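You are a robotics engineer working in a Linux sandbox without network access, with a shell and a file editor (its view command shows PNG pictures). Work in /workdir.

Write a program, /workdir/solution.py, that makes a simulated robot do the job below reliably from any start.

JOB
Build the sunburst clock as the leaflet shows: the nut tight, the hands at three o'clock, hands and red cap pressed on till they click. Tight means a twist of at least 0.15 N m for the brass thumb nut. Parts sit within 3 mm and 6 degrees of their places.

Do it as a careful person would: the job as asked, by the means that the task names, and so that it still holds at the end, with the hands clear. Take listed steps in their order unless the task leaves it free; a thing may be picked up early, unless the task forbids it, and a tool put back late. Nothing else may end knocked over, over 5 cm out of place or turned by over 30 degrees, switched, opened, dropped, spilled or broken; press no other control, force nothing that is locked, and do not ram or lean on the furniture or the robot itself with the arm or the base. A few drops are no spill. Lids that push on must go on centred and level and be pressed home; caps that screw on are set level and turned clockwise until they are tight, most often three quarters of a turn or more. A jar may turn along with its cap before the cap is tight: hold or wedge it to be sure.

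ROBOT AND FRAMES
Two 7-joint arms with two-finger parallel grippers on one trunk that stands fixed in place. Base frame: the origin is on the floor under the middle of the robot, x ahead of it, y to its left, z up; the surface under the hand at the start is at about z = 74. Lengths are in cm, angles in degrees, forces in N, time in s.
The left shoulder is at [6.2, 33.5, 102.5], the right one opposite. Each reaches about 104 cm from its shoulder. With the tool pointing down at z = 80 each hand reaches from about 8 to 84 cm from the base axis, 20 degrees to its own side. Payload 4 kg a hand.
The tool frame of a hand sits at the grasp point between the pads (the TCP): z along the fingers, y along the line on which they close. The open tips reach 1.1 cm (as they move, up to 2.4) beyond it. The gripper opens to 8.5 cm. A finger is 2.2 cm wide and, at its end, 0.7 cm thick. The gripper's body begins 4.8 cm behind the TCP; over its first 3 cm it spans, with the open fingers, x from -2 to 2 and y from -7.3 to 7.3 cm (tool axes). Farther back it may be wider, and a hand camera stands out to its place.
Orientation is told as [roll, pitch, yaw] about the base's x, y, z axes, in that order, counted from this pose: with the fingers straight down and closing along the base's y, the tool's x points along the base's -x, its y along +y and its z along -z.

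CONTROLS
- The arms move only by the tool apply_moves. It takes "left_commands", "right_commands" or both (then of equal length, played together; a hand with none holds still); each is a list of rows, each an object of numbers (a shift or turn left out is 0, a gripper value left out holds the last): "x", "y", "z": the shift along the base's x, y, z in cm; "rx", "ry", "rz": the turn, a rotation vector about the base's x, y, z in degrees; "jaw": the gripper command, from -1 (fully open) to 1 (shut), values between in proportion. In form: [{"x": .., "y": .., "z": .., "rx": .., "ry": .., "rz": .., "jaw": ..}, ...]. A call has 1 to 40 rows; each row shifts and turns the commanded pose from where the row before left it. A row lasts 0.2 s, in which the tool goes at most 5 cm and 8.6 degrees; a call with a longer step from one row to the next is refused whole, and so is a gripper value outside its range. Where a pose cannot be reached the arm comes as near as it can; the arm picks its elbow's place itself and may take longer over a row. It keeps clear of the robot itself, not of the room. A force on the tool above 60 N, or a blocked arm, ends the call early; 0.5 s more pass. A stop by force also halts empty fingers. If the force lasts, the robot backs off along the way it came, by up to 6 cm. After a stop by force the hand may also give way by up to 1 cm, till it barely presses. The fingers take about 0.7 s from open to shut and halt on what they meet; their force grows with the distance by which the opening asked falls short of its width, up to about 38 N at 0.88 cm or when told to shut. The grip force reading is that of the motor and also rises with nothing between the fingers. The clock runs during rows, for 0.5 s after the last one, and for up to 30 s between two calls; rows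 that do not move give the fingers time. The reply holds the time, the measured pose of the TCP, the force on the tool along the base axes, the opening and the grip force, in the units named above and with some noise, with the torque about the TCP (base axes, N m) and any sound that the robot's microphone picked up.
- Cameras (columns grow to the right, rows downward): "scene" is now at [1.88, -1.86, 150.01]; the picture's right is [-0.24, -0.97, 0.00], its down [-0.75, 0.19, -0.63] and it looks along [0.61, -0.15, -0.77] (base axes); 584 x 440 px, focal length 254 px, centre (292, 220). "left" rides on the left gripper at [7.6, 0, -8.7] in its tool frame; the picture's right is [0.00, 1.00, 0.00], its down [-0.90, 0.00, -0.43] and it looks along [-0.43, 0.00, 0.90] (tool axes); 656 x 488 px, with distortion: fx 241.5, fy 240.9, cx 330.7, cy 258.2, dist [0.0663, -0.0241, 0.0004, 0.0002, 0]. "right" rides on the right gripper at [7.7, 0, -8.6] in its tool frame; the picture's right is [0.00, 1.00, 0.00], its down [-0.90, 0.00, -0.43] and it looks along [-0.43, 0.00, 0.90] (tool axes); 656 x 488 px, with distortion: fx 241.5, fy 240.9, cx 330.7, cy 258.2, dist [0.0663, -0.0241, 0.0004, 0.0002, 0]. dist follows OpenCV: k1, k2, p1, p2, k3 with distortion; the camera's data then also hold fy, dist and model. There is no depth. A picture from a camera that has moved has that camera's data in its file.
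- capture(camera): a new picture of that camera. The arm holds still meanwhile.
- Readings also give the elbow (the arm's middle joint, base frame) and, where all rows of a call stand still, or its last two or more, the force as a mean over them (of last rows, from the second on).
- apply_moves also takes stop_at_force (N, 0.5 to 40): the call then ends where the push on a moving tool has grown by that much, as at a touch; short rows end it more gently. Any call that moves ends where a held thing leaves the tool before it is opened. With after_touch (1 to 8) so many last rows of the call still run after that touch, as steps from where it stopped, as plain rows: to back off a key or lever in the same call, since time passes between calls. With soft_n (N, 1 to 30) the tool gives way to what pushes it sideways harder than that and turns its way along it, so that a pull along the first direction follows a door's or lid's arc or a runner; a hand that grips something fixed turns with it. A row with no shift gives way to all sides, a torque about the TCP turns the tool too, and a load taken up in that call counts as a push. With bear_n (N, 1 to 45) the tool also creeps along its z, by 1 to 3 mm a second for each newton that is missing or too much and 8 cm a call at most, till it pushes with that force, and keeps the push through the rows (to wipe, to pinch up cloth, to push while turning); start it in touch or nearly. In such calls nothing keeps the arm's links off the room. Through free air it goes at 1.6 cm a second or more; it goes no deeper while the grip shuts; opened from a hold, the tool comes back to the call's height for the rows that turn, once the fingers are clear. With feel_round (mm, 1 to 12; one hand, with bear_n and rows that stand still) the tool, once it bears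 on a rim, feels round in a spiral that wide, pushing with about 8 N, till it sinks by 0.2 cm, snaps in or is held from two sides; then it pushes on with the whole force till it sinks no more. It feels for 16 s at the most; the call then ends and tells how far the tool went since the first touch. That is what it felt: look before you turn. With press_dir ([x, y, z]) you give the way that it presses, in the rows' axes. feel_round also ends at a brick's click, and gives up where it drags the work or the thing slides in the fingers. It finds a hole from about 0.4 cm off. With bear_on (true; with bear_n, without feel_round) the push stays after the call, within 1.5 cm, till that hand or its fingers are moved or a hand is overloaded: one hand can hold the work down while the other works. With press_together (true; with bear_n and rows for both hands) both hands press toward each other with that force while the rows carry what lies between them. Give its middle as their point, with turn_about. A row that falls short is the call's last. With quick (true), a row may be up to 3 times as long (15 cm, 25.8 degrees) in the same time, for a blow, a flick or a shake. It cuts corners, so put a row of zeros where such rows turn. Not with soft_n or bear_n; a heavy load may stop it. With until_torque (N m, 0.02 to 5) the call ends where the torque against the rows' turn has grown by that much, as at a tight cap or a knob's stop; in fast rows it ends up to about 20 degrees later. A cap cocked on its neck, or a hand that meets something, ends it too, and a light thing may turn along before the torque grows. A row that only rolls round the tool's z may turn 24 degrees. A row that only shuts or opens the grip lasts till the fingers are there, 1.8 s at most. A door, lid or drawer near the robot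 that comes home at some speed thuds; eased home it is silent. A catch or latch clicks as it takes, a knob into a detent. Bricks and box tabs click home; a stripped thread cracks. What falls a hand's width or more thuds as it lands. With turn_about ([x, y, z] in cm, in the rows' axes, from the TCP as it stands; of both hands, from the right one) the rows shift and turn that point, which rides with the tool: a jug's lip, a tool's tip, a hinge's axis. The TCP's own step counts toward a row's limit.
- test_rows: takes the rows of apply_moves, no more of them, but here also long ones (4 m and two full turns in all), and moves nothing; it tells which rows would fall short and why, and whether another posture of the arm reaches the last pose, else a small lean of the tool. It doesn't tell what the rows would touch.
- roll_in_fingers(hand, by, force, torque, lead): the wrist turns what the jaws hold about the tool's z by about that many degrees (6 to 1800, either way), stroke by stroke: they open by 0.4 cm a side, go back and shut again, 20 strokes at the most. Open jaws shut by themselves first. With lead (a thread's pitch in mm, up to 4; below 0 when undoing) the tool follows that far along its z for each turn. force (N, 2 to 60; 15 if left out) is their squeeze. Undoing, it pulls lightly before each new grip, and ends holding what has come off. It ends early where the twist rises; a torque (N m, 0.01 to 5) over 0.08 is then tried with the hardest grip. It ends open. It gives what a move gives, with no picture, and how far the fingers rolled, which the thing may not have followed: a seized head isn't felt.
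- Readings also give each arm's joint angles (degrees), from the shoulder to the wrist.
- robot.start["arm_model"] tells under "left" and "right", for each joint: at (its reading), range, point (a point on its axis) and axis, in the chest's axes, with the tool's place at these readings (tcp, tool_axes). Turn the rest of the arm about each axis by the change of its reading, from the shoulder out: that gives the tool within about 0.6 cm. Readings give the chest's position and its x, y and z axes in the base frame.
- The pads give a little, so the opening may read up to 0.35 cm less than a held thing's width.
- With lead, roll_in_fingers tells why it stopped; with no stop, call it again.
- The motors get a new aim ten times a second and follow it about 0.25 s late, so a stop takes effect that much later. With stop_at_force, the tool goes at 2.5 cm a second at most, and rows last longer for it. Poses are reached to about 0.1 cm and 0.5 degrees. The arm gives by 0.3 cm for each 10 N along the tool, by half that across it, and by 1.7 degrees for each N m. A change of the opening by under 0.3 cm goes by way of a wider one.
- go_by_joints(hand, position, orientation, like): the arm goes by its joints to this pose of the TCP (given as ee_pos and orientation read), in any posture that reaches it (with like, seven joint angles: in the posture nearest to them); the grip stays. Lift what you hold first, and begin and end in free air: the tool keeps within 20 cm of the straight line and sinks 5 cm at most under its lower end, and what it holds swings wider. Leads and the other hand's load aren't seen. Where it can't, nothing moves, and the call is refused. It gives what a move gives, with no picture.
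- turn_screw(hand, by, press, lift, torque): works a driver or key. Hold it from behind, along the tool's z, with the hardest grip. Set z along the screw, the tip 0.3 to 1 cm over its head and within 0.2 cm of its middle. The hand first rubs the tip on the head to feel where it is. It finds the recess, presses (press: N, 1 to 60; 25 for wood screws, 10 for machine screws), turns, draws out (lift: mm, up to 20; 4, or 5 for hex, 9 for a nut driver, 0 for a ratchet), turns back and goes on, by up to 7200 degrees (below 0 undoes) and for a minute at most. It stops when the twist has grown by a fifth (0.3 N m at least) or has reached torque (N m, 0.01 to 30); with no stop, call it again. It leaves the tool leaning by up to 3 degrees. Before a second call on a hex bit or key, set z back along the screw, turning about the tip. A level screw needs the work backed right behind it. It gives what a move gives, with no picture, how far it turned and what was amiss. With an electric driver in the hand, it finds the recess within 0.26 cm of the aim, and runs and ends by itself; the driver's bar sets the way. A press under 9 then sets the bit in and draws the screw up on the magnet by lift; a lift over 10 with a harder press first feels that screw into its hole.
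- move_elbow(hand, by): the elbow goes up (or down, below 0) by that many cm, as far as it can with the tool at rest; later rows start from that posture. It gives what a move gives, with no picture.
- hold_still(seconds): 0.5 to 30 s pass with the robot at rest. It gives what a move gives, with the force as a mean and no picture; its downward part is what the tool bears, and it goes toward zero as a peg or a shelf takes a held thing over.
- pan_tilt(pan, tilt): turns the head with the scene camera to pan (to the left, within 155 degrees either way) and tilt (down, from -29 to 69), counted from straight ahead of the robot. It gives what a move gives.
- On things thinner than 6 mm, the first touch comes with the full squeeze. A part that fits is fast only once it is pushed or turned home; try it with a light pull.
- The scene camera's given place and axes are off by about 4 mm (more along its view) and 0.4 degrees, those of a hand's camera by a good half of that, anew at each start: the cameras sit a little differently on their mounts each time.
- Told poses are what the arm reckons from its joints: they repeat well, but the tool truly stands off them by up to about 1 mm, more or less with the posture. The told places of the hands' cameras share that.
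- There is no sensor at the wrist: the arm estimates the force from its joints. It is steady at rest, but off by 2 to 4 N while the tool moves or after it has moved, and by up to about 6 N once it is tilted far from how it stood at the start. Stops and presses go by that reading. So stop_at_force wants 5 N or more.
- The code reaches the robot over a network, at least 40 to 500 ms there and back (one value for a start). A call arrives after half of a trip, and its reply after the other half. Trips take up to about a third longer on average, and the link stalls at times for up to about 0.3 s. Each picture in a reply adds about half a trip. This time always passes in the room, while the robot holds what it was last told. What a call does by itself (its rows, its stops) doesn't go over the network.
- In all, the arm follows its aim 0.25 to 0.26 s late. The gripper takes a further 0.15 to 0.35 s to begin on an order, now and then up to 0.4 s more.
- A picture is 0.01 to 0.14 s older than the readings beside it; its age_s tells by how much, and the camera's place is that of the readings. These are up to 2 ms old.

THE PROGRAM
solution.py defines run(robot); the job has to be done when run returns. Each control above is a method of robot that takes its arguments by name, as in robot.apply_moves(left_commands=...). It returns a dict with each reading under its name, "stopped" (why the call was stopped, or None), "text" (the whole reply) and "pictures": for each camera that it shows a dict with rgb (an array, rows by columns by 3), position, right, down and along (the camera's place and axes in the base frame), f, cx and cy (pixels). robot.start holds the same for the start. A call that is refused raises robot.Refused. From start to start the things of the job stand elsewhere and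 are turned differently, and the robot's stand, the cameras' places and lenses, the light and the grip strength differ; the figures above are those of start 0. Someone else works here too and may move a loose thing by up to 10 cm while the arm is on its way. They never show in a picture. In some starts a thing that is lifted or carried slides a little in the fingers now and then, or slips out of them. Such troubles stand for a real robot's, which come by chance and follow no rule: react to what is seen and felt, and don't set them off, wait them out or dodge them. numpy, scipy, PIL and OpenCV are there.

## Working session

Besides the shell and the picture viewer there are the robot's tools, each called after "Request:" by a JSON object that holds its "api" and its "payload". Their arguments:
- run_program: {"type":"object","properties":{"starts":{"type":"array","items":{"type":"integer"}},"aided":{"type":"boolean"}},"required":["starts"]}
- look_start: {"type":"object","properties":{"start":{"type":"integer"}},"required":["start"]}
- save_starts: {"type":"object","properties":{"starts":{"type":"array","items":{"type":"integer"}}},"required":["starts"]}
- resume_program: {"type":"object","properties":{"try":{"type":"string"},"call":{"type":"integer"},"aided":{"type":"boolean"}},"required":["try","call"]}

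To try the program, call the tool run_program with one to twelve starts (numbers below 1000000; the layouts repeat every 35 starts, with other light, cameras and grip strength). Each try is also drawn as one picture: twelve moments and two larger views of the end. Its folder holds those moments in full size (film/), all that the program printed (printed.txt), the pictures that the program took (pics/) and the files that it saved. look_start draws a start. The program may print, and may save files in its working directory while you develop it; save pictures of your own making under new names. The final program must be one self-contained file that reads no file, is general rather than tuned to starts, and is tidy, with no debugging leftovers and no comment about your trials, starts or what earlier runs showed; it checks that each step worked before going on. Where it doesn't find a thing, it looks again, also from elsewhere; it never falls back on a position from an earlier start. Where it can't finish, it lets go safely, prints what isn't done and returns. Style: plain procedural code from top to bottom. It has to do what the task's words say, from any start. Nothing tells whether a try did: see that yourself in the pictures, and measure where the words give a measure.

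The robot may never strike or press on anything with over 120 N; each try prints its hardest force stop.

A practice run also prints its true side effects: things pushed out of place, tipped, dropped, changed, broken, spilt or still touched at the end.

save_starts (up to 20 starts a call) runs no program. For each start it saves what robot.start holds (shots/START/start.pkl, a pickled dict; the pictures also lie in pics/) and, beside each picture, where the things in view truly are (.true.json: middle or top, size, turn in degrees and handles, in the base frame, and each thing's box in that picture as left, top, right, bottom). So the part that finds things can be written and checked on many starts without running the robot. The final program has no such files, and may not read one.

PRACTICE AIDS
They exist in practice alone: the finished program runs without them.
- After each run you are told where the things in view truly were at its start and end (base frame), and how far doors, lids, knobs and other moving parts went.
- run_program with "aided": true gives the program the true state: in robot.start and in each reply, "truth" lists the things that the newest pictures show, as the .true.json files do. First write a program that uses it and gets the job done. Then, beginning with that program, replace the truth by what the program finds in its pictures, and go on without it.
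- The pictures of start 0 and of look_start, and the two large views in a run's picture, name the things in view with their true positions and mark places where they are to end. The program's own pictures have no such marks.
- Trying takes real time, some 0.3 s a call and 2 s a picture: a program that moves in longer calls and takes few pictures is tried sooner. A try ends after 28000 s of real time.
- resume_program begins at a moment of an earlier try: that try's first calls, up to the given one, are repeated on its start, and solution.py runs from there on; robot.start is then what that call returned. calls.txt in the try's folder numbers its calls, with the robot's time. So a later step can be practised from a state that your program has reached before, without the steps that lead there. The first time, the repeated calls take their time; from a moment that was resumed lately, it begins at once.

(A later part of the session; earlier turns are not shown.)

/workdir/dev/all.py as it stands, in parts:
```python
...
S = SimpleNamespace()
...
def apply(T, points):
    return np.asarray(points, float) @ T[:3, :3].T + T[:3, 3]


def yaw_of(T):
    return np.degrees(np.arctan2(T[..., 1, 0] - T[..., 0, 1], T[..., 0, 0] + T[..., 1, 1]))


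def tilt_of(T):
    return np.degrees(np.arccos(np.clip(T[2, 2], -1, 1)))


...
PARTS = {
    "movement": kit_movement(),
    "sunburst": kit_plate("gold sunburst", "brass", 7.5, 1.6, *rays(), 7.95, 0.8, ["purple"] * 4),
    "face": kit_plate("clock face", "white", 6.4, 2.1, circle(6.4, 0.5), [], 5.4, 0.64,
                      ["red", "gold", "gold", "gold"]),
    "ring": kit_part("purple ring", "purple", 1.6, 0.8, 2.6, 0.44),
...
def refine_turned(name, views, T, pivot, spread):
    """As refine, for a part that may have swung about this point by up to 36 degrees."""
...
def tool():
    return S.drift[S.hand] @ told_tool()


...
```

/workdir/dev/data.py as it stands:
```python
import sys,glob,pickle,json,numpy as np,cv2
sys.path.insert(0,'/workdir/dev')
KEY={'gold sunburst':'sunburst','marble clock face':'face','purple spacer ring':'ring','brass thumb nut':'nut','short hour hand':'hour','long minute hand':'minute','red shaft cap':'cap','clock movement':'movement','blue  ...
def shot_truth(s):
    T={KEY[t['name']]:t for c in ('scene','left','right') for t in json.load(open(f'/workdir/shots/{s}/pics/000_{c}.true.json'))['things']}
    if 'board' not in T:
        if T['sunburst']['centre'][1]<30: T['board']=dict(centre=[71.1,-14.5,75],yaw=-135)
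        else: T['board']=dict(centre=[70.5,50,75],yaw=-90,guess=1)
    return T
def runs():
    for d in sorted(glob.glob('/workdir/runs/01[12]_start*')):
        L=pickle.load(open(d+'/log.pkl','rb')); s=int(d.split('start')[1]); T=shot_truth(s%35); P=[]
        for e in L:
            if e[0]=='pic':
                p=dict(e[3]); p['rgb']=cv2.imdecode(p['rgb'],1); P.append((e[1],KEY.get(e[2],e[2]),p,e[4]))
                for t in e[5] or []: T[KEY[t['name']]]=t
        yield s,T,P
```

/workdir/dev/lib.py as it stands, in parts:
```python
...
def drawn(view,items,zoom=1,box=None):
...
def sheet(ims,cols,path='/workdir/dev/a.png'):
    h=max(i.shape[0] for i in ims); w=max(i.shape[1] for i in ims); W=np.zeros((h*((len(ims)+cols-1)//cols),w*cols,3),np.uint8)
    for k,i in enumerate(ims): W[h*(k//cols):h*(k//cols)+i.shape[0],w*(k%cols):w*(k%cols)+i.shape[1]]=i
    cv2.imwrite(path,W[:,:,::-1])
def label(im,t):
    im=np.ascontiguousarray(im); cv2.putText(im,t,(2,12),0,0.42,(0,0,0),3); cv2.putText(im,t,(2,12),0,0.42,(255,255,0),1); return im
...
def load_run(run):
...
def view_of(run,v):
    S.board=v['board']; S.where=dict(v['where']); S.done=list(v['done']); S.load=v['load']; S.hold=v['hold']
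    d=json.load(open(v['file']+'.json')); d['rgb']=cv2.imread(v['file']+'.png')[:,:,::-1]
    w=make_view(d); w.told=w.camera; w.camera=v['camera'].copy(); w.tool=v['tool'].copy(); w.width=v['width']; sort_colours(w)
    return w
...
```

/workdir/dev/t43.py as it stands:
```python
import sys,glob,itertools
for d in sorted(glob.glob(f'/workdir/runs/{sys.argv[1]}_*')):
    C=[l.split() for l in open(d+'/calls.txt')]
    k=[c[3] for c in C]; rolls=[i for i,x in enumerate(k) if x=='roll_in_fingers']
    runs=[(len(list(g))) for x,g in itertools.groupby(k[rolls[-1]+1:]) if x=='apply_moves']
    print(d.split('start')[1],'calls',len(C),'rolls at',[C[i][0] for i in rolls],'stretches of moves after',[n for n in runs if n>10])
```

Request:
{"api": "run_program", "payload": {"starts": [73010,73011,73012,73013,73014,73015,73016,73017,73018,73019,73020,73021]}}

```text
start 73010: the program ran to its end; ended at 913 s after 382 calls; force stops 0; side effects: none; picture: runs/066_start73010/film.png
truly, at the start (base frame, cm): gold sunburst middle [95.5, 4.6, 75.7], turned -52.0 degrees; marble clock face middle [62.1, -37.1, 75.7], turned 148.0 degrees; purple spacer ring middle [45.7, -18.7, 75.2], turned -41.0 degrees; brass thumb nut middle [44.1, -36.9, 75.2], turned 71.0 degrees; short hour hand middle [54.6, -16.7, 75.2], turned -58.0 degrees; long minute hand middle [47.5, -27.1, 75.2], turned -135.0 degrees; red shaft cap middle [39.1, -23.3, 75.4], turned -47.0 degrees; clock movement middle [72.5, -15.9, 78.3], turned -135.0 degrees; blue project board middle [71.1, -14.5, 75.0], turned -135.0 degrees; clock leaflet middle [87.8, -41.2, 87.3], turned -138.0 degrees
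truly, at the end (base frame, cm): gold sunburst middle [72.5, -16.0, 77.3], turned -137.0 degrees; marble clock face middle [72.5, -16.0, 77.8], turned -137.0 degrees; purple spacer ring middle [72.5, -15.9, 77.8], turned -45.0 degrees; brass thumb nut middle [72.5, -16.0, 78.7], turned 42.0 degrees; short hour hand middle [71.5, -16.9, 79.8], turned -136.0 degrees; long minute hand middle [74.0, -17.6, 80.7], turned -136.0 degrees; red shaft cap middle [72.5, -16.0, 81.7], turned -48.0 degrees; clock movement middle [72.5, -16.0, 78.3], turned -135.0 degrees; blue project board middle [71.1, -14.5, 75.0], turned -135.0 degrees; clock leaflet middle [87.8, -41.2, 87.3], turned -138.0 degrees

start 73011: the program ran to its end; ended at 934 s after 341 calls; force stops 0; side effects: none; picture: runs/066_start73011/film.png
truly, at the start (base frame, cm): gold sunburst middle [67.8, 73.0, 75.7], turned 69.0 degrees; marble clock face middle [71.5, 35.8, 75.7], turned -88.0 degrees; purple spacer ring middle [50.2, 10.8, 75.2], turned -103.0 degrees; brass thumb nut middle [62.7, 10.7, 75.2], turned 51.0 degrees; short hour hand middle [53.9, 30.9, 75.2], turned -161.0 degrees; long minute hand middle [59.5, 21.5, 75.2], turned 122.0 degrees; red shaft cap middle [58.3, 7.2, 74.9], turned -17.0 degrees; blue project board middle [65.5, 50.0, 75.0], turned -90.0 degrees; clock movement middle [67.5, 50.0, 78.3], turned -90.0 degrees
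truly, at the end (base frame, cm): gold sunburst middle [67.5, 50.1, 77.3], turned -92.0 degrees; marble clock face middle [67.5, 50.0, 77.8], turned -92.0 degrees; purple spacer ring middle [67.5, 50.1, 77.8], turned -109.0 degrees; brass thumb nut middle [67.5, 50.0, 78.7], turned 25.0 degrees; short hour hand middle [67.5, 48.6, 79.8], turned -92.0 degrees; long minute hand middle [69.7, 49.9, 80.7], turned -91.0 degrees; red shaft cap middle [67.5, 50.0, 81.7], turned -18.0 degrees; blue project board middle [65.5, 50.0, 75.0], turned -90.0 degrees; clock leaflet middle [97.0, 42.3, 87.3], turned -84.0 degrees

start 73012: the program ran to its end; ended at 925 s after 387 calls; force stops 0; side effects: none; picture: runs/066_start73012/film.png
truly, at the start (base frame, cm): gold sunburst middle [95.0, 10.4, 75.7], turned 4.0 degrees; marble clock face middle [68.1, -27.9, 75.7], turned -139.0 degrees; purple spacer ring middle [62.6, -16.1, 75.2], turned 119.0 degrees; brass thumb nut middle [44.3, -46.1, 75.2], turned 112.0 degrees; short hour hand middle [53.9, -18.4, 75.2], turned -64.0 degrees; long minute hand middle [44.7, -19.4, 75.2], turned -26.0 degrees; red shaft cap middle [35.3, -28.9, 75.4], turned -57.0 degrees; clock movement middle [72.5, -15.9, 78.3], turned -135.0 degrees; blue project board middle [71.1, -14.5, 75.0], turned -135.0 degrees
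truly, at the end (base frame, cm): gold sunburst middle [72.4, -15.9, 77.3], turned -136.0 degrees; marble clock face middle [72.5, -15.9, 77.8], turned -136.0 degrees; purple spacer ring middle [72.5, -15.9, 77.8], turned 117.0 degrees; brass thumb nut middle [72.5, -15.9, 78.7], turned 91.0 degrees; short hour hand middle [71.4, -16.9, 79.8], turned -136.0 degrees; long minute hand middle [74.0, -17.6, 80.7], turned -136.0 degrees; red shaft cap middle [72.5, -15.9, 81.7], turned -59.0 degrees; clock movement middle [72.5, -15.9, 78.3], turned -135.0 degrees; blue project board middle [71.1, -14.5, 75.0], turned -135.0 degrees; clock leaflet middle [99.6, -29.8, 87.3], turned -128.0 degrees

start 73013: the program ran to its end; ended at 818 s after 369 calls; force stops 0; side effects: none; picture: runs/066_start73013/film.png
truly, at the start (base frame, cm): gold sunburst middle [62.8, 61.2, 75.7], turned 9.0 degrees; marble clock face middle [65.8, 20.7, 75.7], turned 29.0 degrees; purple spacer ring middle [75.7, 6.8, 75.2], turned 37.0 degrees; brass thumb nut middle [64.4, 8.3, 75.2], turned 151.0 degrees; short hour hand middle [45.9, 21.5, 75.2], turned 98.0 degrees; long minute hand middle [48.8, 14.7, 75.2], turned -4.0 degrees; red shaft cap middle [57.9, 2.7, 75.4], turned -172.0 degrees; clock movement middle [62.5, 40.0, 78.3], turned -90.0 degrees; blue project board middle [60.5, 40.0, 75.0], turned -90.0 degrees
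truly, at the end (base frame, cm): gold sunburst middle [62.5, 40.0, 77.3], turned -89.0 degrees; marble clock face middle [62.6, 40.0, 77.8], turned -89.0 degrees; purple spacer ring middle [62.5, 40.0, 77.8], turned 33.0 degrees; brass thumb nut middle [62.5, 40.0, 78.7], turned 130.0 degrees; short hour hand middle [62.5, 38.6, 79.8], turned -90.0 degrees; long minute hand middle [64.8, 40.0, 80.7], turned -89.0 degrees; red shaft cap middle [62.5, 40.0, 81.7], turned -179.0 degrees; blue project board middle [60.5, 40.0, 75.0], turned -90.0 degrees; clock leaflet middle [93.4, 43.4, 87.3], turned -92.0 degrees

start 73014: the program ran to its end; ended at 922 s after 362 calls; force stops 0; side effects: none; picture: runs/066_start73014/film.png
truly, at the start (base frame, cm): gold sunburst middle [97.2, 10.2, 75.7], turned 84.0 degrees; marble clock face middle [59.6, -29.5, 75.7], turned -120.0 degrees; purple spacer ring middle [45.7, -46.1, 75.2], turned 178.0 degrees; brass thumb nut middle [43.1, -38.3, 75.2], turned 44.0 degrees; short hour hand middle [51.7, -11.6, 75.2], turned 177.0 degrees; long minute hand middle [45.9, -25.6, 75.2], turned -69.0 degrees; red shaft cap middle [37.5, -27.9, 75.4], turned -7.0 degrees; clock movement middle [72.5, -15.9, 78.3], turned -135.0 degrees; blue project board middle [71.1, -14.5, 75.0], turned -135.0 degrees
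truly, at the end (base frame, cm): gold sunburst middle [72.5, -16.0, 77.3], turned -135.0 degrees; marble clock face middle [72.5, -16.0, 77.8], turned -135.0 degrees; purple spacer ring middle [72.5, -16.0, 77.8], turned 174.0 degrees; brass thumb nut middle [72.5, -16.0, 78.7], turned 28.0 degrees; short hour hand middle [71.5, -17.0, 79.8], turned -136.0 degrees; long minute hand middle [74.1, -17.6, 80.7], turned -135.0 degrees; red shaft cap middle [72.5, -16.0, 81.7], turned -2.0 degrees; clock movement middle [72.5, -16.0, 78.3], turned -135.0 degrees; blue project board middle [71.1, -14.5, 75.0], turned -135.0 degrees; clock leaflet middle [97.8, -34.5, 87.3], turned -141.0 degrees

start 73015: the program ran to its end; ended at 770 s after 314 calls; force stops 0; side effects: none; picture: runs/066_start73015/film.png
truly, at the start (base frame, cm): gold sunburst middle [62.9, 68.2, 75.7], turned -71.0 degrees; marble clock face middle [75.1, 1.0, 75.7], turned 0.0 degrees; purple spacer ring middle [55.1, 3.4, 75.2], turned 65.0 degrees; brass thumb nut middle [65.0, -1.7, 75.2], turned -166.0 degrees; short hour hand middle [50.8, 25.7, 75.2], turned 89.0 degrees; long minute hand middle [49.6, 16.6, 75.2], turned 1.0 degrees; red shaft cap middle [60.5, 9.1, 75.4], turned -14.0 degrees; blue project board middle [65.5, 40.0, 75.0], turned -90.0 degrees; clock movement middle [67.5, 40.0, 78.3], turned -90.0 degrees
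truly, at the end (base frame, cm): gold sunburst middle [67.5, 40.0, 77.3], turned -93.0 degrees; marble clock face middle [67.5, 40.0, 77.8], turned -93.0 degrees; purple spacer ring middle [67.5, 40.0, 77.8], turned 61.0 degrees; brass thumb nut middle [67.5, 40.0, 78.7], turned 175.0 degrees; short hour hand middle [67.5, 38.6, 79.8], turned -92.0 degrees; long minute hand middle [69.8, 39.9, 80.7], turned -91.0 degrees; red shaft cap middle [67.5, 40.0, 81.7], turned -16.0 degrees; blue project board middle [65.5, 40.0, 75.0], turned -90.0 degrees; clock leaflet middle [97.6, 48.3, 87.3], turned -83.0 degrees

start 73016: the program ran to its end; ended at 832 s after 287 calls; force stops 0; side effects: none; picture: runs/066_start73016/film.png
truly, at the start (base frame, cm): gold sunburst middle [82.7, 2.4, 75.7], turned 55.0 degrees; marble clock face middle [57.6, -34.2, 75.7], turned -152.0 degrees; purple spacer ring middle [58.6, -50.8, 75.1], turned 62.0 degrees; brass thumb nut middle [40.3, -40.4, 75.2], turned 85.0 degrees; short hour hand middle [55.6, -19.7, 75.2], turned -162.0 degrees; long minute hand middle [47.7, -20.6, 75.2], turned -40.0 degrees; red shaft cap middle [42.8, -26.5, 75.4], turned 78.0 degrees; blue project board middle [71.1, -14.5, 75.0], turned -135.0 degrees; clock movement middle [72.5, -15.9, 78.3], turned -135.0 degrees
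truly, at the end (base frame, cm): gold sunburst middle [72.5, -15.9, 77.3], turned -138.0 degrees; marble clock face middle [72.5, -15.9, 77.8], turned -138.0 degrees; purple spacer ring middle [72.5, -15.9, 77.8], turned 54.0 degrees; brass thumb nut middle [72.5, -16.0, 78.7], turned 59.0 degrees; short hour hand middle [71.5, -16.9, 79.8], turned -136.0 degrees; long minute hand middle [74.1, -17.6, 80.7], turned -136.0 degrees; red shaft cap middle [72.5, -16.0, 81.7], turned 85.0 degrees; clock movement middle [72.5, -16.0, 78.3], turned -135.0 degrees; blue project board middle [71.1, -14.5, 75.0], turned -135.0 degrees; clock leaflet middle [88.5, -39.9, 87.3], turned -135.0 degrees

start 73017: the program ran to its end; ended at 776 s after 275 calls; force stops 0; side effects: none; picture: runs/066_start73017/film.png
truly, at the start (base frame, cm): gold sunburst middle [85.7, -1.6, 75.7], turned -15.0 degrees; marble clock face middle [63.3, -31.5, 75.7], turned -161.0 degrees; purple spacer ring middle [49.1, -34.7, 75.2], turned 160.0 degrees; brass thumb nut middle [43.8, -42.1, 75.2], turned -156.0 degrees; short hour hand middle [54.2, -15.6, 75.2], turned 100.0 degrees; long minute hand middle [49.4, -25.0, 75.2], turned -156.0 degrees; red shaft cap middle [38.7, -33.0, 75.4], turned 104.0 degrees; blue project board middle [71.1, -14.5, 75.0], turned -135.0 degrees; clock movement middle [72.5, -15.9, 78.3], turned -135.0 degrees
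truly, at the end (base frame, cm): gold sunburst middle [72.5, -15.9, 77.3], turned -136.0 degrees; marble clock face middle [72.5, -15.9, 77.8], turned -136.0 degrees; purple spacer ring middle [72.5, -15.9, 77.8], turned 157.0 degrees; brass thumb nut middle [72.5, -16.0, 78.7], turned -179.0 degrees; short hour hand middle [71.5, -16.9, 79.8], turned -137.0 degrees; long minute hand middle [74.1, -17.6, 80.7], turned -136.0 degrees; red shaft cap middle [72.5, -16.0, 81.7], turned 103.0 degrees; clock movement middle [72.5, -16.0, 78.3], turned -135.0 degrees; blue project board middle [71.1, -14.5, 75.0], turned -135.0 degrees; clock leaflet middle [99.6, -28.8, 87.3], turned -130.0 degrees

start 73018: the program ran to its end; ended at 947 s after 351 calls; force stops 0; side effects: none; picture: runs/066_start73018/film.png
truly, at the start (base frame, cm): gold sunburst middle [94.3, 7.5, 75.7], turned 38.0 degrees; marble clock face middle [56.8, -47.5, 75.7], turned -83.0 degrees; purple spacer ring middle [45.5, -19.4, 75.2], turned 39.0 degrees; brass thumb nut middle [43.9, -37.1, 75.2], turned 117.0 degrees; short hour hand middle [54.4, -10.1, 75.2], turned 57.0 degrees; long minute hand middle [55.7, -23.6, 75.2], turned -67.0 degrees; red shaft cap middle [46.6, -27.0, 75.4], turned 96.0 degrees; blue project board middle [71.1, -14.5, 75.0], turned -135.0 degrees; clock movement middle [72.5, -15.9, 78.3], turned -135.0 degrees
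truly, at the end (base frame, cm): gold sunburst middle [72.5, -15.9, 77.3], turned -139.0 degrees; marble clock face middle [72.5, -15.9, 77.8], turned -139.0 degrees; purple spacer ring middle [72.5, -15.9, 77.8], turned 33.0 degrees; brass thumb nut middle [72.4, -15.9, 78.7], turned 95.0 degrees; short hour hand middle [71.4, -16.9, 79.8], turned -137.0 degrees; long minute hand middle [74.0, -17.6, 80.7], turned -137.0 degrees; red shaft cap middle [72.4, -15.9, 81.7], turned 93.0 degrees; clock movement middle [72.4, -15.9, 78.3], turned -135.0 degrees; blue project board middle [71.1, -14.5, 75.0], turned -135.0 degrees; clock leaflet middle [99.5, -31.7, 87.3], turned -144.0 degrees

start 73019: the program ran to its end; ended at 760 s after 280 calls; force stops 0; side effects: none; picture: runs/066_start73019/film.png
truly, at the start (base frame, cm): gold sunburst middle [95.0, 10.2, 75.7], turned 130.0 degrees; marble clock face middle [60.6, -40.2, 75.7], turned 132.0 degrees; purple spacer ring middle [45.5, -30.6, 75.2], turned -90.0 degrees; brass thumb nut middle [52.0, -33.7, 75.2], turned -89.0 degrees; short hour hand middle [57.4, -21.1, 75.2], turned -95.0 degrees; long minute hand middle [47.3, -18.6, 75.2], turned -109.0 degrees; red shaft cap middle [41.8, -23.4, 75.4], turned 6.0 degrees; clock movement middle [72.5, -15.9, 78.3], turned -135.0 degrees; blue project board middle [71.1, -14.5, 75.0], turned -135.0 degrees
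truly, at the end (base frame, cm): gold sunburst middle [72.5, -16.0, 77.3], turned -137.0 degrees; marble clock face middle [72.5, -16.0, 77.8], turned -137.0 degrees; purple spacer ring middle [72.5, -16.0, 77.8], turned -94.0 degrees; brass thumb nut middle [72.4, -15.9, 78.7], turned -115.0 degrees; short hour hand middle [71.4, -16.9, 79.8], turned -137.0 degrees; long minute hand middle [74.0, -17.6, 80.7], turned -136.0 degrees; red shaft cap middle [72.4, -15.9, 81.7], turned 4.0 degrees; clock movement middle [72.4, -15.9, 78.3], turned -135.0 degrees; blue project board middle [71.1, -14.5, 75.0], turned -135.0 degrees; clock leaflet middle [94.0, -32.0, 87.3], turned -136.0 degrees

start 73020: the program ran to its end; ended at 733 s after 268 calls; force stops 0; side effects: none; picture: runs/066_start73020/film.png
truly, at the start (base frame, cm): gold sunburst middle [90.0, 0.9, 75.7], turned -133.0 degrees; marble clock face middle [60.7, -38.9, 75.7], turned -52.0 degrees; purple spacer ring middle [58.5, -22.5, 75.2], turned -34.0 degrees; brass thumb nut middle [47.3, -41.5, 75.2], turned 158.0 degrees; short hour hand middle [43.8, -20.9, 75.2], turned -138.0 degrees; long minute hand middle [47.5, -27.1, 75.2], turned -135.0 degrees; red shaft cap middle [47.2, -33.1, 75.4], turned 5.0 degrees; clock movement middle [72.5, -15.9, 78.3], turned -135.0 degrees; blue project board middle [71.1, -14.5, 75.0], turned -135.0 degrees
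truly, at the end (base frame, cm): gold sunburst middle [72.5, -15.9, 77.3], turned -139.0 degrees; marble clock face middle [72.5, -15.9, 77.8], turned -139.0 degrees; purple spacer ring middle [72.5, -15.9, 77.8], turned -66.0 degrees; brass thumb nut middle [72.5, -15.9, 78.7], turned 135.0 degrees; short hour hand middle [71.4, -16.9, 79.8], turned -138.0 degrees; long minute hand middle [74.0, -17.6, 80.7], turned -137.0 degrees; red shaft cap middle [72.5, -15.9, 81.7], turned 3.0 degrees; clock movement middle [72.5, -15.9, 78.3], turned -136.0 degrees; blue project board middle [71.1, -14.5, 75.0], turned -135.0 degrees; clock leaflet middle [88.7, -42.1, 87.3], turned -130.0 degrees

start 73021: the program ran to its end; ended at 875 s after 361 calls; force stops 0; side effects: none; picture: runs/066_start73021/film.png
truly, at the start (base frame, cm): gold sunburst middle [64.0, 69.9, 75.7], turned 142.0 degrees; marble clock face middle [77.4, 14.9, 75.7], turned 78.0 degrees; purple spacer ring middle [74.0, 40.3, 75.2], turned 176.0 degrees; brass thumb nut middle [63.1, 10.5, 75.2], turned 110.0 degrees; short hour hand middle [57.6, 35.6, 75.2], turned 139.0 degrees; long minute hand middle [50.9, 20.0, 75.2], turned 17.0 degrees; red shaft cap middle [58.4, 9.5, 75.4], turned -102.0 degrees; blue project board middle [65.5, 45.0, 75.0], turned -90.0 degrees; clock movement middle [67.5, 45.0, 78.3], turned -90.0 degrees
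truly, at the end (base frame, cm): gold sunburst middle [67.5, 45.0, 77.3], turned -92.0 degrees; marble clock face middle [67.5, 45.0, 77.8], turned -92.0 degrees; purple spacer ring middle [67.5, 45.0, 77.8], turned 171.0 degrees; brass thumb nut middle [67.5, 45.0, 78.7], turned 91.0 degrees; short hour hand middle [67.5, 43.6, 79.8], turned -91.0 degrees; long minute hand middle [69.7, 44.9, 80.7], turned -91.0 degrees; red shaft cap middle [67.5, 45.0, 81.7], turned -104.0 degrees; blue project board middle [65.5, 45.0, 75.0], turned -90.0 degrees; clock leaflet middle [95.1, 52.5, 87.3], turned -95.0 degrees
```

```bash
cd /workdir/dev && cat > t54.py <<'E'
from lib import *
run='065_start72048'; V=load_run(run); ims=[]
for v in V:
    if v['call'] in (97,100):
        w=view_of(run,v); t=v['truth'].get('face'); print(v['call'],t['centre'],t['yaw'],t['tilt'],v['width'])
        part=PARTS['face']; handle = apply(w.tool, min(apply(S.hold, part.handles), key=np.linalg.norm))
        T,q=refine_turned('face',[w],w.tool@S.hold,handle,(0.5,0.5,0.5,5,5,5)); print(' fit',T[:3,3].round(2),round(yaw_of(T),1),round(tilt_of(T),1),round(q,2),'expected',(w.tool@S.hold)[:3,3].round(2))
        ims+=[label(cv2.resize(drawn(w,[('face',T)]),(420,312)),str(v['call'])),cv2.resize((np.dstack([w.tones['white'],w.tones['white'],np.maximum(w.tones['blue'],w.tones['white'])])*255).astype(np.uint8)[::-1,::-1],(420,312))]
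sheet(ims,2)
E
python3 t54.py; sed -n 95,102p ../runs/065_start72048/calls.txt
```

```text
97 [72.4, -16.0, 82.9] -135.0 0 1.29
 fit [ 72.45 -15.97  82.06] -136.2 0.3 0.75 expected [ 72.46 -15.92  82.23]
100 [72.4, -16.0, 80.2] -135.0 15 1.29
 fit [ 73.52 -16.58  78.31] -146.1 7.7 0.24 expected [ 72.49 -15.92  78.07]
95 221.7 s capture
96 228.0 s apply_moves
97 228.0 s capture
98 230.3 s apply_moves
99 234.7 s apply_moves
100 234.8 s capture
101 238.6 s apply_moves
102 239.7 s apply_moves
```

View /workdir/dev/a.png

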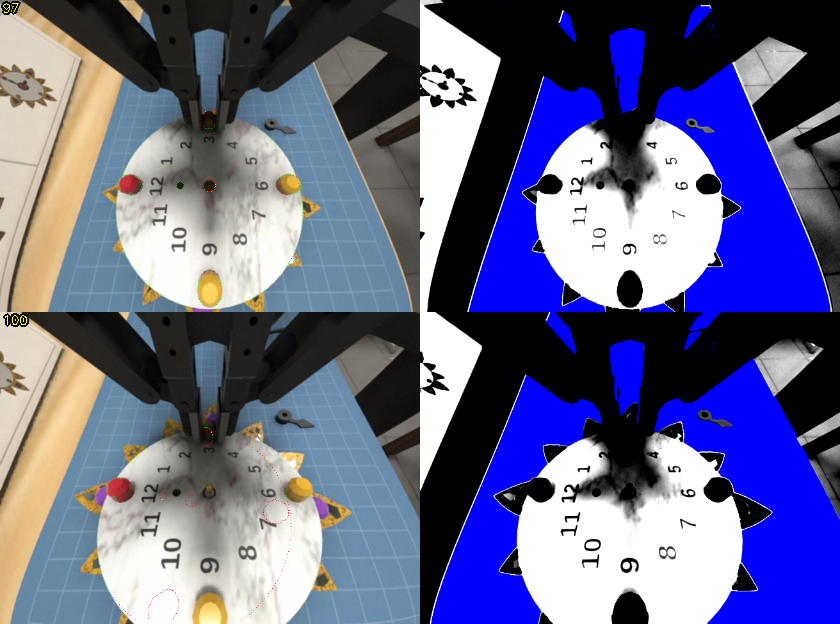

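Request:
{"api": "run_program", "payload": {"starts": [73022,73023,73024,73025,73026,73027,73028,73029,73030,73031,73032,73033]}}

```text
start 73022: the program ran to its end; ended at 899 s after 373 calls; force stops 0; side effects: none; picture: runs/067_start73022/film.png
truly, at the start (base frame, cm): gold sunburst middle [92.8, 6.1, 75.7], turned 24.0 degrees; marble clock face middle [66.7, -30.8, 75.7], turned -47.0 degrees; purple spacer ring middle [58.5, -13.2, 75.2], turned 68.0 degrees; brass thumb nut middle [54.0, -37.3, 75.2], turned -129.0 degrees; short hour hand middle [61.8, -19.3, 75.2], turned -86.0 degrees; long minute hand middle [48.1, -27.4, 75.2], turned 176.0 degrees; red shaft cap middle [43.6, -25.0, 75.4], turned 124.0 degrees; blue project board middle [71.1, -14.5, 75.0], turned -135.0 degrees; clock movement middle [72.5, -15.9, 78.3], turned -135.0 degrees
truly, at the end (base frame, cm): gold sunburst middle [72.5, -16.0, 77.3], turned -137.0 degrees; marble clock face middle [72.6, -15.9, 77.8], turned -140.0 degrees; purple spacer ring middle [72.4, -15.9, 77.8], turned 8.0 degrees; brass thumb nut middle [72.5, -15.9, 78.7], turned -147.0 degrees; short hour hand middle [71.4, -16.9, 79.8], turned -139.0 degrees; long minute hand middle [74.0, -17.6, 80.7], turned -138.0 degrees; red shaft cap middle [72.5, -15.9, 81.7], turned 122.0 degrees; clock movement middle [72.5, -15.9, 78.3], turned -136.0 degrees; blue project board middle [71.1, -14.5, 75.0], turned -135.0 degrees; clock leaflet middle [98.0, -33.6, 87.3], turned -124.0 degrees

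start 73023: the program ran to its end; ended at 842 s after 294 calls; force stops 0; side effects: none; picture: runs/067_start73023/film.png
truly, at the start (base frame, cm): gold sunburst middle [89.0, 10.0, 75.7], turned 172.0 degrees; marble clock face middle [59.2, -33.5, 75.7], turned -45.0 degrees; purple spacer ring middle [58.0, -49.8, 75.2], turned -107.0 degrees; brass thumb nut middle [42.6, -31.1, 75.2], turned 62.0 degrees; short hour hand middle [54.3, -11.7, 75.2], turned -11.0 degrees; long minute hand middle [45.5, -21.1, 75.2], turned 31.0 degrees; red shaft cap middle [34.0, -32.0, 75.4], turned -127.0 degrees; blue project board middle [71.1, -14.5, 75.0], turned -135.0 degrees; clock movement middle [72.5, -15.9, 78.3], turned -135.0 degrees
truly, at the end (base frame, cm): gold sunburst middle [72.4, -16.0, 77.3], turned -137.0 degrees; marble clock face middle [72.5, -16.0, 77.8], turned -137.0 degrees; purple spacer ring middle [72.5, -16.0, 77.8], turned -111.0 degrees; brass thumb nut middle [72.5, -16.0, 78.7], turned 37.0 degrees; short hour hand middle [71.5, -16.9, 79.8], turned -137.0 degrees; long minute hand middle [74.0, -17.6, 80.7], turned -136.0 degrees; red shaft cap middle [72.5, -16.0, 81.7], turned -128.0 degrees; clock movement middle [72.5, -16.0, 78.3], turned -135.0 degrees; blue project board middle [71.1, -14.5, 75.0], turned -135.0 degrees; clock leaflet middle [90.8, -41.5, 87.3], turned -135.0 degrees

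start 73024: the program ran to its end; ended at 761 s after 282 calls; force stops 0; side effects: none; picture: runs/067_start73024/film.png
truly, at the start (base frame, cm): gold sunburst middle [63.2, 62.5, 75.7], turned -156.0 degrees; marble clock face middle [67.3, 21.3, 75.7], turned 46.0 degrees; purple spacer ring middle [49.9, -0.1, 75.2], turned -150.0 degrees; brass thumb nut middle [62.6, 6.5, 75.2], turned -41.0 degrees; short hour hand middle [46.6, 30.2, 75.2], turned 104.0 degrees; long minute hand middle [47.6, 17.4, 75.2], turned -29.0 degrees; red shaft cap middle [50.8, 9.0, 75.4], turned -95.0 degrees; clock movement middle [62.5, 40.0, 78.3], turned -90.0 degrees; blue project board middle [60.5, 40.0, 75.0], turned -90.0 degrees
truly, at the end (base frame, cm): gold sunburst middle [62.5, 40.0, 77.3], turned -90.0 degrees; marble clock face middle [62.5, 40.0, 77.8], turned -91.0 degrees; purple spacer ring middle [62.5, 40.0, 77.8], turned -154.0 degrees; brass thumb nut middle [62.5, 40.0, 78.7], turned -49.0 degrees; short hour hand middle [62.5, 38.6, 79.8], turned -91.0 degrees; long minute hand middle [64.8, 40.0, 80.7], turned -90.0 degrees; red shaft cap middle [62.5, 40.0, 81.7], turned -96.0 degrees; blue project board middle [60.5, 40.0, 75.0], turned -90.0 degrees; clock leaflet middle [93.2, 45.7, 87.3], turned -98.0 degrees

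start 73025: the program ran to its end; ended at 899 s after 327 calls; force stops 0; side effects: none; picture: runs/067_start73025/film.png
truly, at the start (base frame, cm): gold sunburst middle [86.7, 3.1, 75.7], turned -8.0 degrees; marble clock face middle [60.8, -34.7, 75.7], turned -120.0 degrees; purple spacer ring middle [48.5, -20.8, 75.2], turned 61.0 degrees; brass thumb nut middle [46.8, -41.9, 75.2], turned -173.0 degrees; short hour hand middle [64.2, -17.0, 75.2], turned 51.0 degrees; long minute hand middle [50.0, -28.4, 75.2], turned -65.0 degrees; red shaft cap middle [38.5, -26.0, 75.4], turned -162.0 degrees; clock movement middle [72.5, -15.9, 78.3], turned -135.0 degrees
truly, at the end (base frame, cm): gold sunburst middle [72.5, -16.0, 77.3], turned -136.0 degrees; marble clock face middle [72.5, -16.0, 77.8], turned -136.0 degrees; purple spacer ring middle [72.5, -16.0, 77.8], turned 58.0 degrees; brass thumb nut middle [72.5, -16.0, 78.7], turned 157.0 degrees; short hour hand middle [71.5, -16.9, 79.8], turned -137.0 degrees; long minute hand middle [74.1, -17.6, 80.7], turned -136.0 degrees; red shaft cap middle [72.5, -16.0, 81.7], turned -163.0 degrees; clock movement middle [72.5, -16.0, 78.3], turned -135.0 degrees; blue project board middle [71.1, -14.5, 75.0], turned -135.0 degrees; clock leaflet middle [97.7, -33.9, 87.3], turned -134.0 degrees

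start 73026: the program ran to its end; ended at 760 s after 336 calls; force stops 0; side effects: none; picture: runs/067_start73026/film.png
truly, at the start (base frame, cm): gold sunburst middle [66.0, 80.9, 75.7], turned -74.0 degrees; marble clock face middle [73.2, 36.0, 75.7], turned -135.0 degrees; purple spacer ring middle [70.0, 10.4, 75.2], turned 121.0 degrees; brass thumb nut middle [61.9, 15.3, 75.2], turned -172.0 degrees; short hour hand middle [55.4, 30.1, 75.2], turned -62.0 degrees; long minute hand middle [52.5, 19.0, 75.2], turned -108.0 degrees; red shaft cap middle [54.1, 11.3, 75.4], turned -105.0 degrees; clock movement middle [67.5, 50.0, 78.3], turned -90.0 degrees; blue project board middle [65.5, 50.0, 75.0], turned -90.0 degrees
truly, at the end (base frame, cm): gold sunburst middle [67.5, 50.0, 77.3], turned -91.0 degrees; marble clock face middle [67.5, 50.0, 77.8], turned -91.0 degrees; purple spacer ring middle [67.6, 50.0, 77.8], turned 117.0 degrees; brass thumb nut middle [67.5, 50.0, 78.7], turned 170.0 degrees; short hour hand middle [67.5, 48.6, 79.8], turned -90.0 degrees; long minute hand middle [69.8, 50.0, 80.7], turned -91.0 degrees; red shaft cap middle [67.5, 50.0, 81.7], turned -105.0 degrees; blue project board middle [65.5, 50.0, 75.0], turned -90.0 degrees; clock leaflet middle [97.4, 54.9, 87.3], turned -95.0 degrees

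start 73027: the program ran to its end; ended at 809 s after 341 calls; force stops 0; side effects: none; picture: runs/067_start73027/film.png
truly, at the start (base frame, cm): gold sunburst middle [61.2, 62.2, 75.7], turned 115.0 degrees; marble clock face middle [69.5, 21.4, 75.7], turned 107.0 degrees; purple spacer ring middle [76.5, 2.3, 75.2], turned 159.0 degrees; brass thumb nut middle [59.2, 8.0, 75.2], turned -58.0 degrees; short hour hand middle [50.6, 26.8, 75.2], turned -93.0 degrees; long minute hand middle [44.9, 16.0, 75.2], turned 159.0 degrees; red shaft cap middle [54.6, 0.4, 75.4], turned 119.0 degrees; clock movement middle [62.5, 40.0, 78.3], turned -90.0 degrees; blue project board middle [60.5, 40.0, 75.0], turned -90.0 degrees
truly, at the end (base frame, cm): gold sunburst middle [62.5, 39.9, 77.3], turned -91.0 degrees; marble clock face middle [62.6, 40.0, 77.8], turned -92.0 degrees; purple spacer ring middle [62.5, 39.9, 77.8], turned 158.0 degrees; brass thumb nut middle [62.5, 40.0, 78.7], turned -73.0 degrees; short hour hand middle [62.5, 38.6, 79.8], turned -92.0 degrees; long minute hand middle [64.8, 39.9, 80.7], turned -91.0 degrees; red shaft cap middle [62.5, 40.0, 81.7], turned 118.0 degrees; blue project board middle [60.5, 40.0, 75.0], turned -90.0 degrees; clock leaflet middle [91.6, 39.0, 87.3], turned -84.0 degrees

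start 73028: the program ran to its end; ended at 841 s after 326 calls; force stops 0; side effects: none; picture: runs/067_start73028/film.png
truly, at the start (base frame, cm): gold sunburst middle [92.8, 4.5, 75.7], turned 20.0 degrees; marble clock face middle [60.8, -34.6, 75.7], turned -120.0 degrees; purple spacer ring middle [44.2, -47.6, 75.1], turned -24.0 degrees; brass thumb nut middle [52.9, -44.3, 75.2], turned 0.0 degrees; short hour hand middle [58.5, -15.6, 75.2], turned 115.0 degrees; long minute hand middle [44.5, -27.8, 75.2], turned 59.0 degrees; red shaft cap middle [37.4, -33.3, 75.4], turned -18.0 degrees; blue project board middle [71.1, -14.5, 75.0], turned -135.0 degrees; clock movement middle [72.5, -15.9, 78.3], turned -135.0 degrees
truly, at the end (base frame, cm): gold sunburst middle [72.4, -15.9, 77.3], turned -136.0 degrees; marble clock face middle [72.5, -15.9, 77.8], turned -136.0 degrees; purple spacer ring middle [72.5, -15.9, 77.8], turned -28.0 degrees; brass thumb nut middle [72.5, -15.9, 78.7], turned -24.0 degrees; short hour hand middle [71.5, -16.9, 79.8], turned -136.0 degrees; long minute hand middle [74.1, -17.5, 80.7], turned -134.0 degrees; red shaft cap middle [72.5, -15.9, 81.7], turned -32.0 degrees; clock movement middle [72.5, -15.9, 78.3], turned -135.0 degrees; blue project board middle [71.1, -14.5, 75.0], turned -135.0 degrees; clock leaflet middle [91.6, -39.4, 87.3], turned -128.0 degrees

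start 73029: the program ran to its end; ended at 892 s after 344 calls; force stops 0; side effects: none; picture: runs/067_start73029/film.png
truly, at the start (base frame, cm): gold sunburst middle [62.1, 75.6, 75.7], turned 107.0 degrees; marble clock face middle [65.9, 34.1, 75.7], turned -124.0 degrees; purple spacer ring middle [63.9, 5.8, 74.4], turned 11.0 degrees; brass thumb nut middle [68.9, 16.4, 75.2], turned -65.0 degrees; short hour hand middle [50.5, 32.8, 75.2], turned -179.0 degrees; long minute hand middle [51.7, 24.6, 75.2], turned -145.0 degrees; red shaft cap middle [58.9, 6.7, 74.6], turned 54.0 degrees; clock movement middle [67.5, 50.0, 78.3], turned -90.0 degrees; blue project board middle [65.5, 50.0, 75.0], turned -90.0 degrees
truly, at the end (base frame, cm): gold sunburst middle [67.6, 50.1, 77.3], turned -91.0 degrees; marble clock face middle [67.5, 50.1, 77.8], turned -91.0 degrees; purple spacer ring middle [67.5, 50.1, 77.8], turned 52.0 degrees; brass thumb nut middle [67.5, 50.1, 78.7], turned -84.0 degrees; short hour hand middle [67.5, 48.7, 79.8], turned -91.0 degrees; long minute hand middle [69.8, 50.0, 80.7], turned -91.0 degrees; red shaft cap middle [67.5, 50.1, 81.7], turned 53.0 degrees; blue project board middle [65.5, 50.0, 75.0], turned -90.0 degrees; clock leaflet middle [95.9, 54.8, 87.3], turned -96.0 degrees

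start 73030: the program ran to its end; ended at 995 s after 424 calls; force stops 0; side effects: none; picture: runs/067_start73030/film.png
truly, at the start (base frame, cm): gold sunburst middle [62.4, 80.3, 75.7], turned -2.0 degrees; marble clock face middle [72.6, 42.3, 75.7], turned -61.0 degrees; purple spacer ring middle [60.6, 18.9, 75.2], turned 44.0 degrees; brass thumb nut middle [66.7, 24.5, 75.2], turned 106.0 degrees; short hour hand middle [59.8, 33.0, 75.2], turned 93.0 degrees; long minute hand middle [59.1, 26.5, 75.2], turned -91.0 degrees; red shaft cap middle [57.5, 14.3, 75.4], turned 94.0 degrees; clock movement middle [67.5, 55.0, 78.3], turned -90.0 degrees; blue project board middle [65.5, 55.0, 75.0], turned -90.0 degrees
truly, at the end (base frame, cm): gold sunburst middle [67.5, 55.0, 77.3], turned -91.0 degrees; marble clock face middle [67.5, 55.0, 77.8], turned -91.0 degrees; purple spacer ring middle [67.6, 55.0, 77.8], turned 41.0 degrees; brass thumb nut middle [67.5, 55.0, 78.7], turned 84.0 degrees; short hour hand middle [67.5, 53.6, 79.8], turned -91.0 degrees; long minute hand middle [69.8, 55.0, 80.7], turned -91.0 degrees; red shaft cap middle [67.5, 55.0, 81.7], turned 94.0 degrees; blue project board middle [65.5, 55.0, 75.0], turned -90.0 degrees; clock leaflet middle [98.0, 56.7, 87.3], turned -96.0 degrees

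start 73031: the program ran to its end; ended at 958 s after 349 calls; force stops 0; side effects: none; picture: runs/067_start73031/film.png
truly, at the start (base frame, cm): gold sunburst middle [95.0, 9.5, 75.7], turned 14.0 degrees; marble clock face middle [63.1, -32.0, 75.7], turned -180.0 degrees; purple spacer ring middle [32.3, -37.0, 74.8], turned -28.0 degrees; brass thumb nut middle [52.2, -41.6, 75.2], turned -23.0 degrees; short hour hand middle [50.9, -13.4, 75.2], turned 127.0 degrees; long minute hand middle [45.3, -20.2, 75.2], turned 146.0 degrees; red shaft cap middle [41.1, -37.4, 75.4], turned -47.0 degrees; clock movement middle [72.5, -15.9, 78.3], turned -135.0 degrees; blue project board middle [71.1, -14.5, 75.0], turned -135.0 degrees
truly, at the end (base frame, cm): gold sunburst middle [72.5, -15.8, 77.3], turned -137.0 degrees; marble clock face middle [72.5, -15.8, 77.8], turned -138.0 degrees; purple spacer ring middle [72.5, -15.8, 77.8], turned -32.0 degrees; brass thumb nut middle [72.5, -15.9, 78.7], turned -53.0 degrees; short hour hand middle [71.4, -16.8, 79.8], turned -137.0 degrees; long minute hand middle [74.0, -17.5, 80.7], turned -138.0 degrees; red shaft cap middle [72.5, -15.9, 81.7], turned -60.0 degrees; clock movement middle [72.5, -15.9, 78.3], turned -135.0 degrees; blue project board middle [71.1, -14.5, 75.0], turned -135.0 degrees; clock leaflet middle [89.4, -40.7, 87.3], turned -137.0 degrees

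start 73032: the program ran to its end; ended at 949 s after 361 calls; force stops 0; side effects: none; picture: runs/067_start73032/film.png
truly, at the start (base frame, cm): gold sunburst middle [62.3, 60.1, 75.7], turned -36.0 degrees; marble clock face middle [69.2, 23.6, 75.7], turned 0.0 degrees; purple spacer ring middle [73.5, -4.6, 74.4], turned 161.0 degrees; brass thumb nut middle [67.2, 7.2, 75.2], turned -156.0 degrees; short hour hand middle [47.8, 28.9, 75.2], turned -179.0 degrees; long minute hand middle [49.5, 7.9, 75.2], turned 127.0 degrees; red shaft cap middle [57.0, 3.4, 75.4], turned -122.0 degrees; clock movement middle [62.5, 40.0, 78.3], turned -90.0 degrees; blue project board middle [60.5, 40.0, 75.0], turned -90.0 degrees; clock leaflet middle [90.1, 35.8, 87.3], turned -91.0 degrees
truly, at the end (base frame, cm): gold sunburst middle [62.5, 40.1, 77.3], turned -91.0 degrees; marble clock face middle [62.6, 40.1, 77.8], turned -92.0 degrees; purple spacer ring middle [62.6, 40.1, 77.8], turned 163.0 degrees; brass thumb nut middle [62.5, 40.1, 78.7], turned -177.0 degrees; short hour hand middle [62.5, 38.7, 79.8], turned -92.0 degrees; long minute hand middle [64.8, 40.0, 80.7], turned -92.0 degrees; red shaft cap middle [62.5, 40.1, 81.7], turned -123.0 degrees; blue project board middle [60.5, 40.0, 75.0], turned -90.0 degrees; clock leaflet middle [90.1, 35.8, 87.3], turned -91.0 degrees

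start 73033: the program ran to its end; ended at 935 s after 415 calls; force stops 0; side effects: none; picture: runs/067_start73033/film.png
truly, at the start (base frame, cm): gold sunburst middle [84.9, 4.8, 75.7], turned 98.0 degrees; marble clock face middle [60.0, -29.9, 75.7], turned 125.0 degrees; purple spacer ring middle [52.5, -48.5, 75.2], turned 113.0 degrees; brass thumb nut middle [38.7, -40.8, 75.2], turned -69.0 degrees; short hour hand middle [53.8, -14.9, 75.2], turned -95.0 degrees; long minute hand middle [40.6, -26.9, 75.2], turned -159.0 degrees; red shaft cap middle [34.7, -27.8, 75.4], turned -79.0 degrees; blue project board middle [71.1, -14.5, 75.0], turned -135.0 degrees; clock movement middle [72.5, -15.9, 78.3], turned -135.0 degrees
truly, at the end (base frame, cm): gold sunburst middle [72.5, -15.9, 77.3], turned -138.0 degrees; marble clock face middle [72.5, -15.9, 77.8], turned -137.0 degrees; purple spacer ring middle [72.5, -15.9, 77.8], turned 114.0 degrees; brass thumb nut middle [72.5, -15.9, 78.7], turned -73.0 degrees; short hour hand middle [71.5, -16.9, 79.8], turned -137.0 degrees; long minute hand middle [74.1, -17.6, 80.7], turned -136.0 degrees; red shaft cap middle [72.5, -15.9, 81.7], turned -81.0 degrees; clock movement middle [72.5, -15.9, 78.3], turned -135.0 degrees; blue project board middle [71.1, -14.5, 75.0], turned -135.0 degrees; clock leaflet middle [95.4, -34.5, 87.3], turned -144.0 degrees
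```

```bash
cd /workdir && cmp solution.py dev/final_066.py && echo same; cat runs/06[67]_*/printed.txt | wc -c; python3 dev/t43.py 067; ls runs | tail -5
```

```text
same
0
73022 calls 373 rolls at ['225', '227', '229', '231'] stretches of moves after [44]
73023 calls 294 rolls at ['130', '132', '134', '136'] stretches of moves after [44]
73024 calls 282 rolls at ['140', '142', '144', '146'] stretches of moves after [38]
73025 calls 327 rolls at ['171', '173', '175', '177'] stretches of moves after [50]
73026 calls 336 rolls at ['142', '144', '146', '148'] stretches of moves after [89]
73027 calls 341 rolls at ['149', '151', '153', '155'] stretches of moves after [89]
73028 calls 326 rolls at ['172', '174', '176', '178'] stretches of moves after [20]
73029 calls 344 rolls at ['154', '156', '158'] stretches of moves after [89]
73030 calls 424 rolls at ['267', '269', '271', '273'] stretches of moves after [53]
73031 calls 349 rolls at ['212', '214', '216', '218'] stretches of moves after [29]
73032 calls 361 rolls at ['170', '172', '174', '176'] stretches of moves after [89]
73033 calls 415 rolls at ['206', '208', '210', '212'] stretches of moves after [89]
067_start73029
067_start73030
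067_start73031
067_start73032
067_start73033
```

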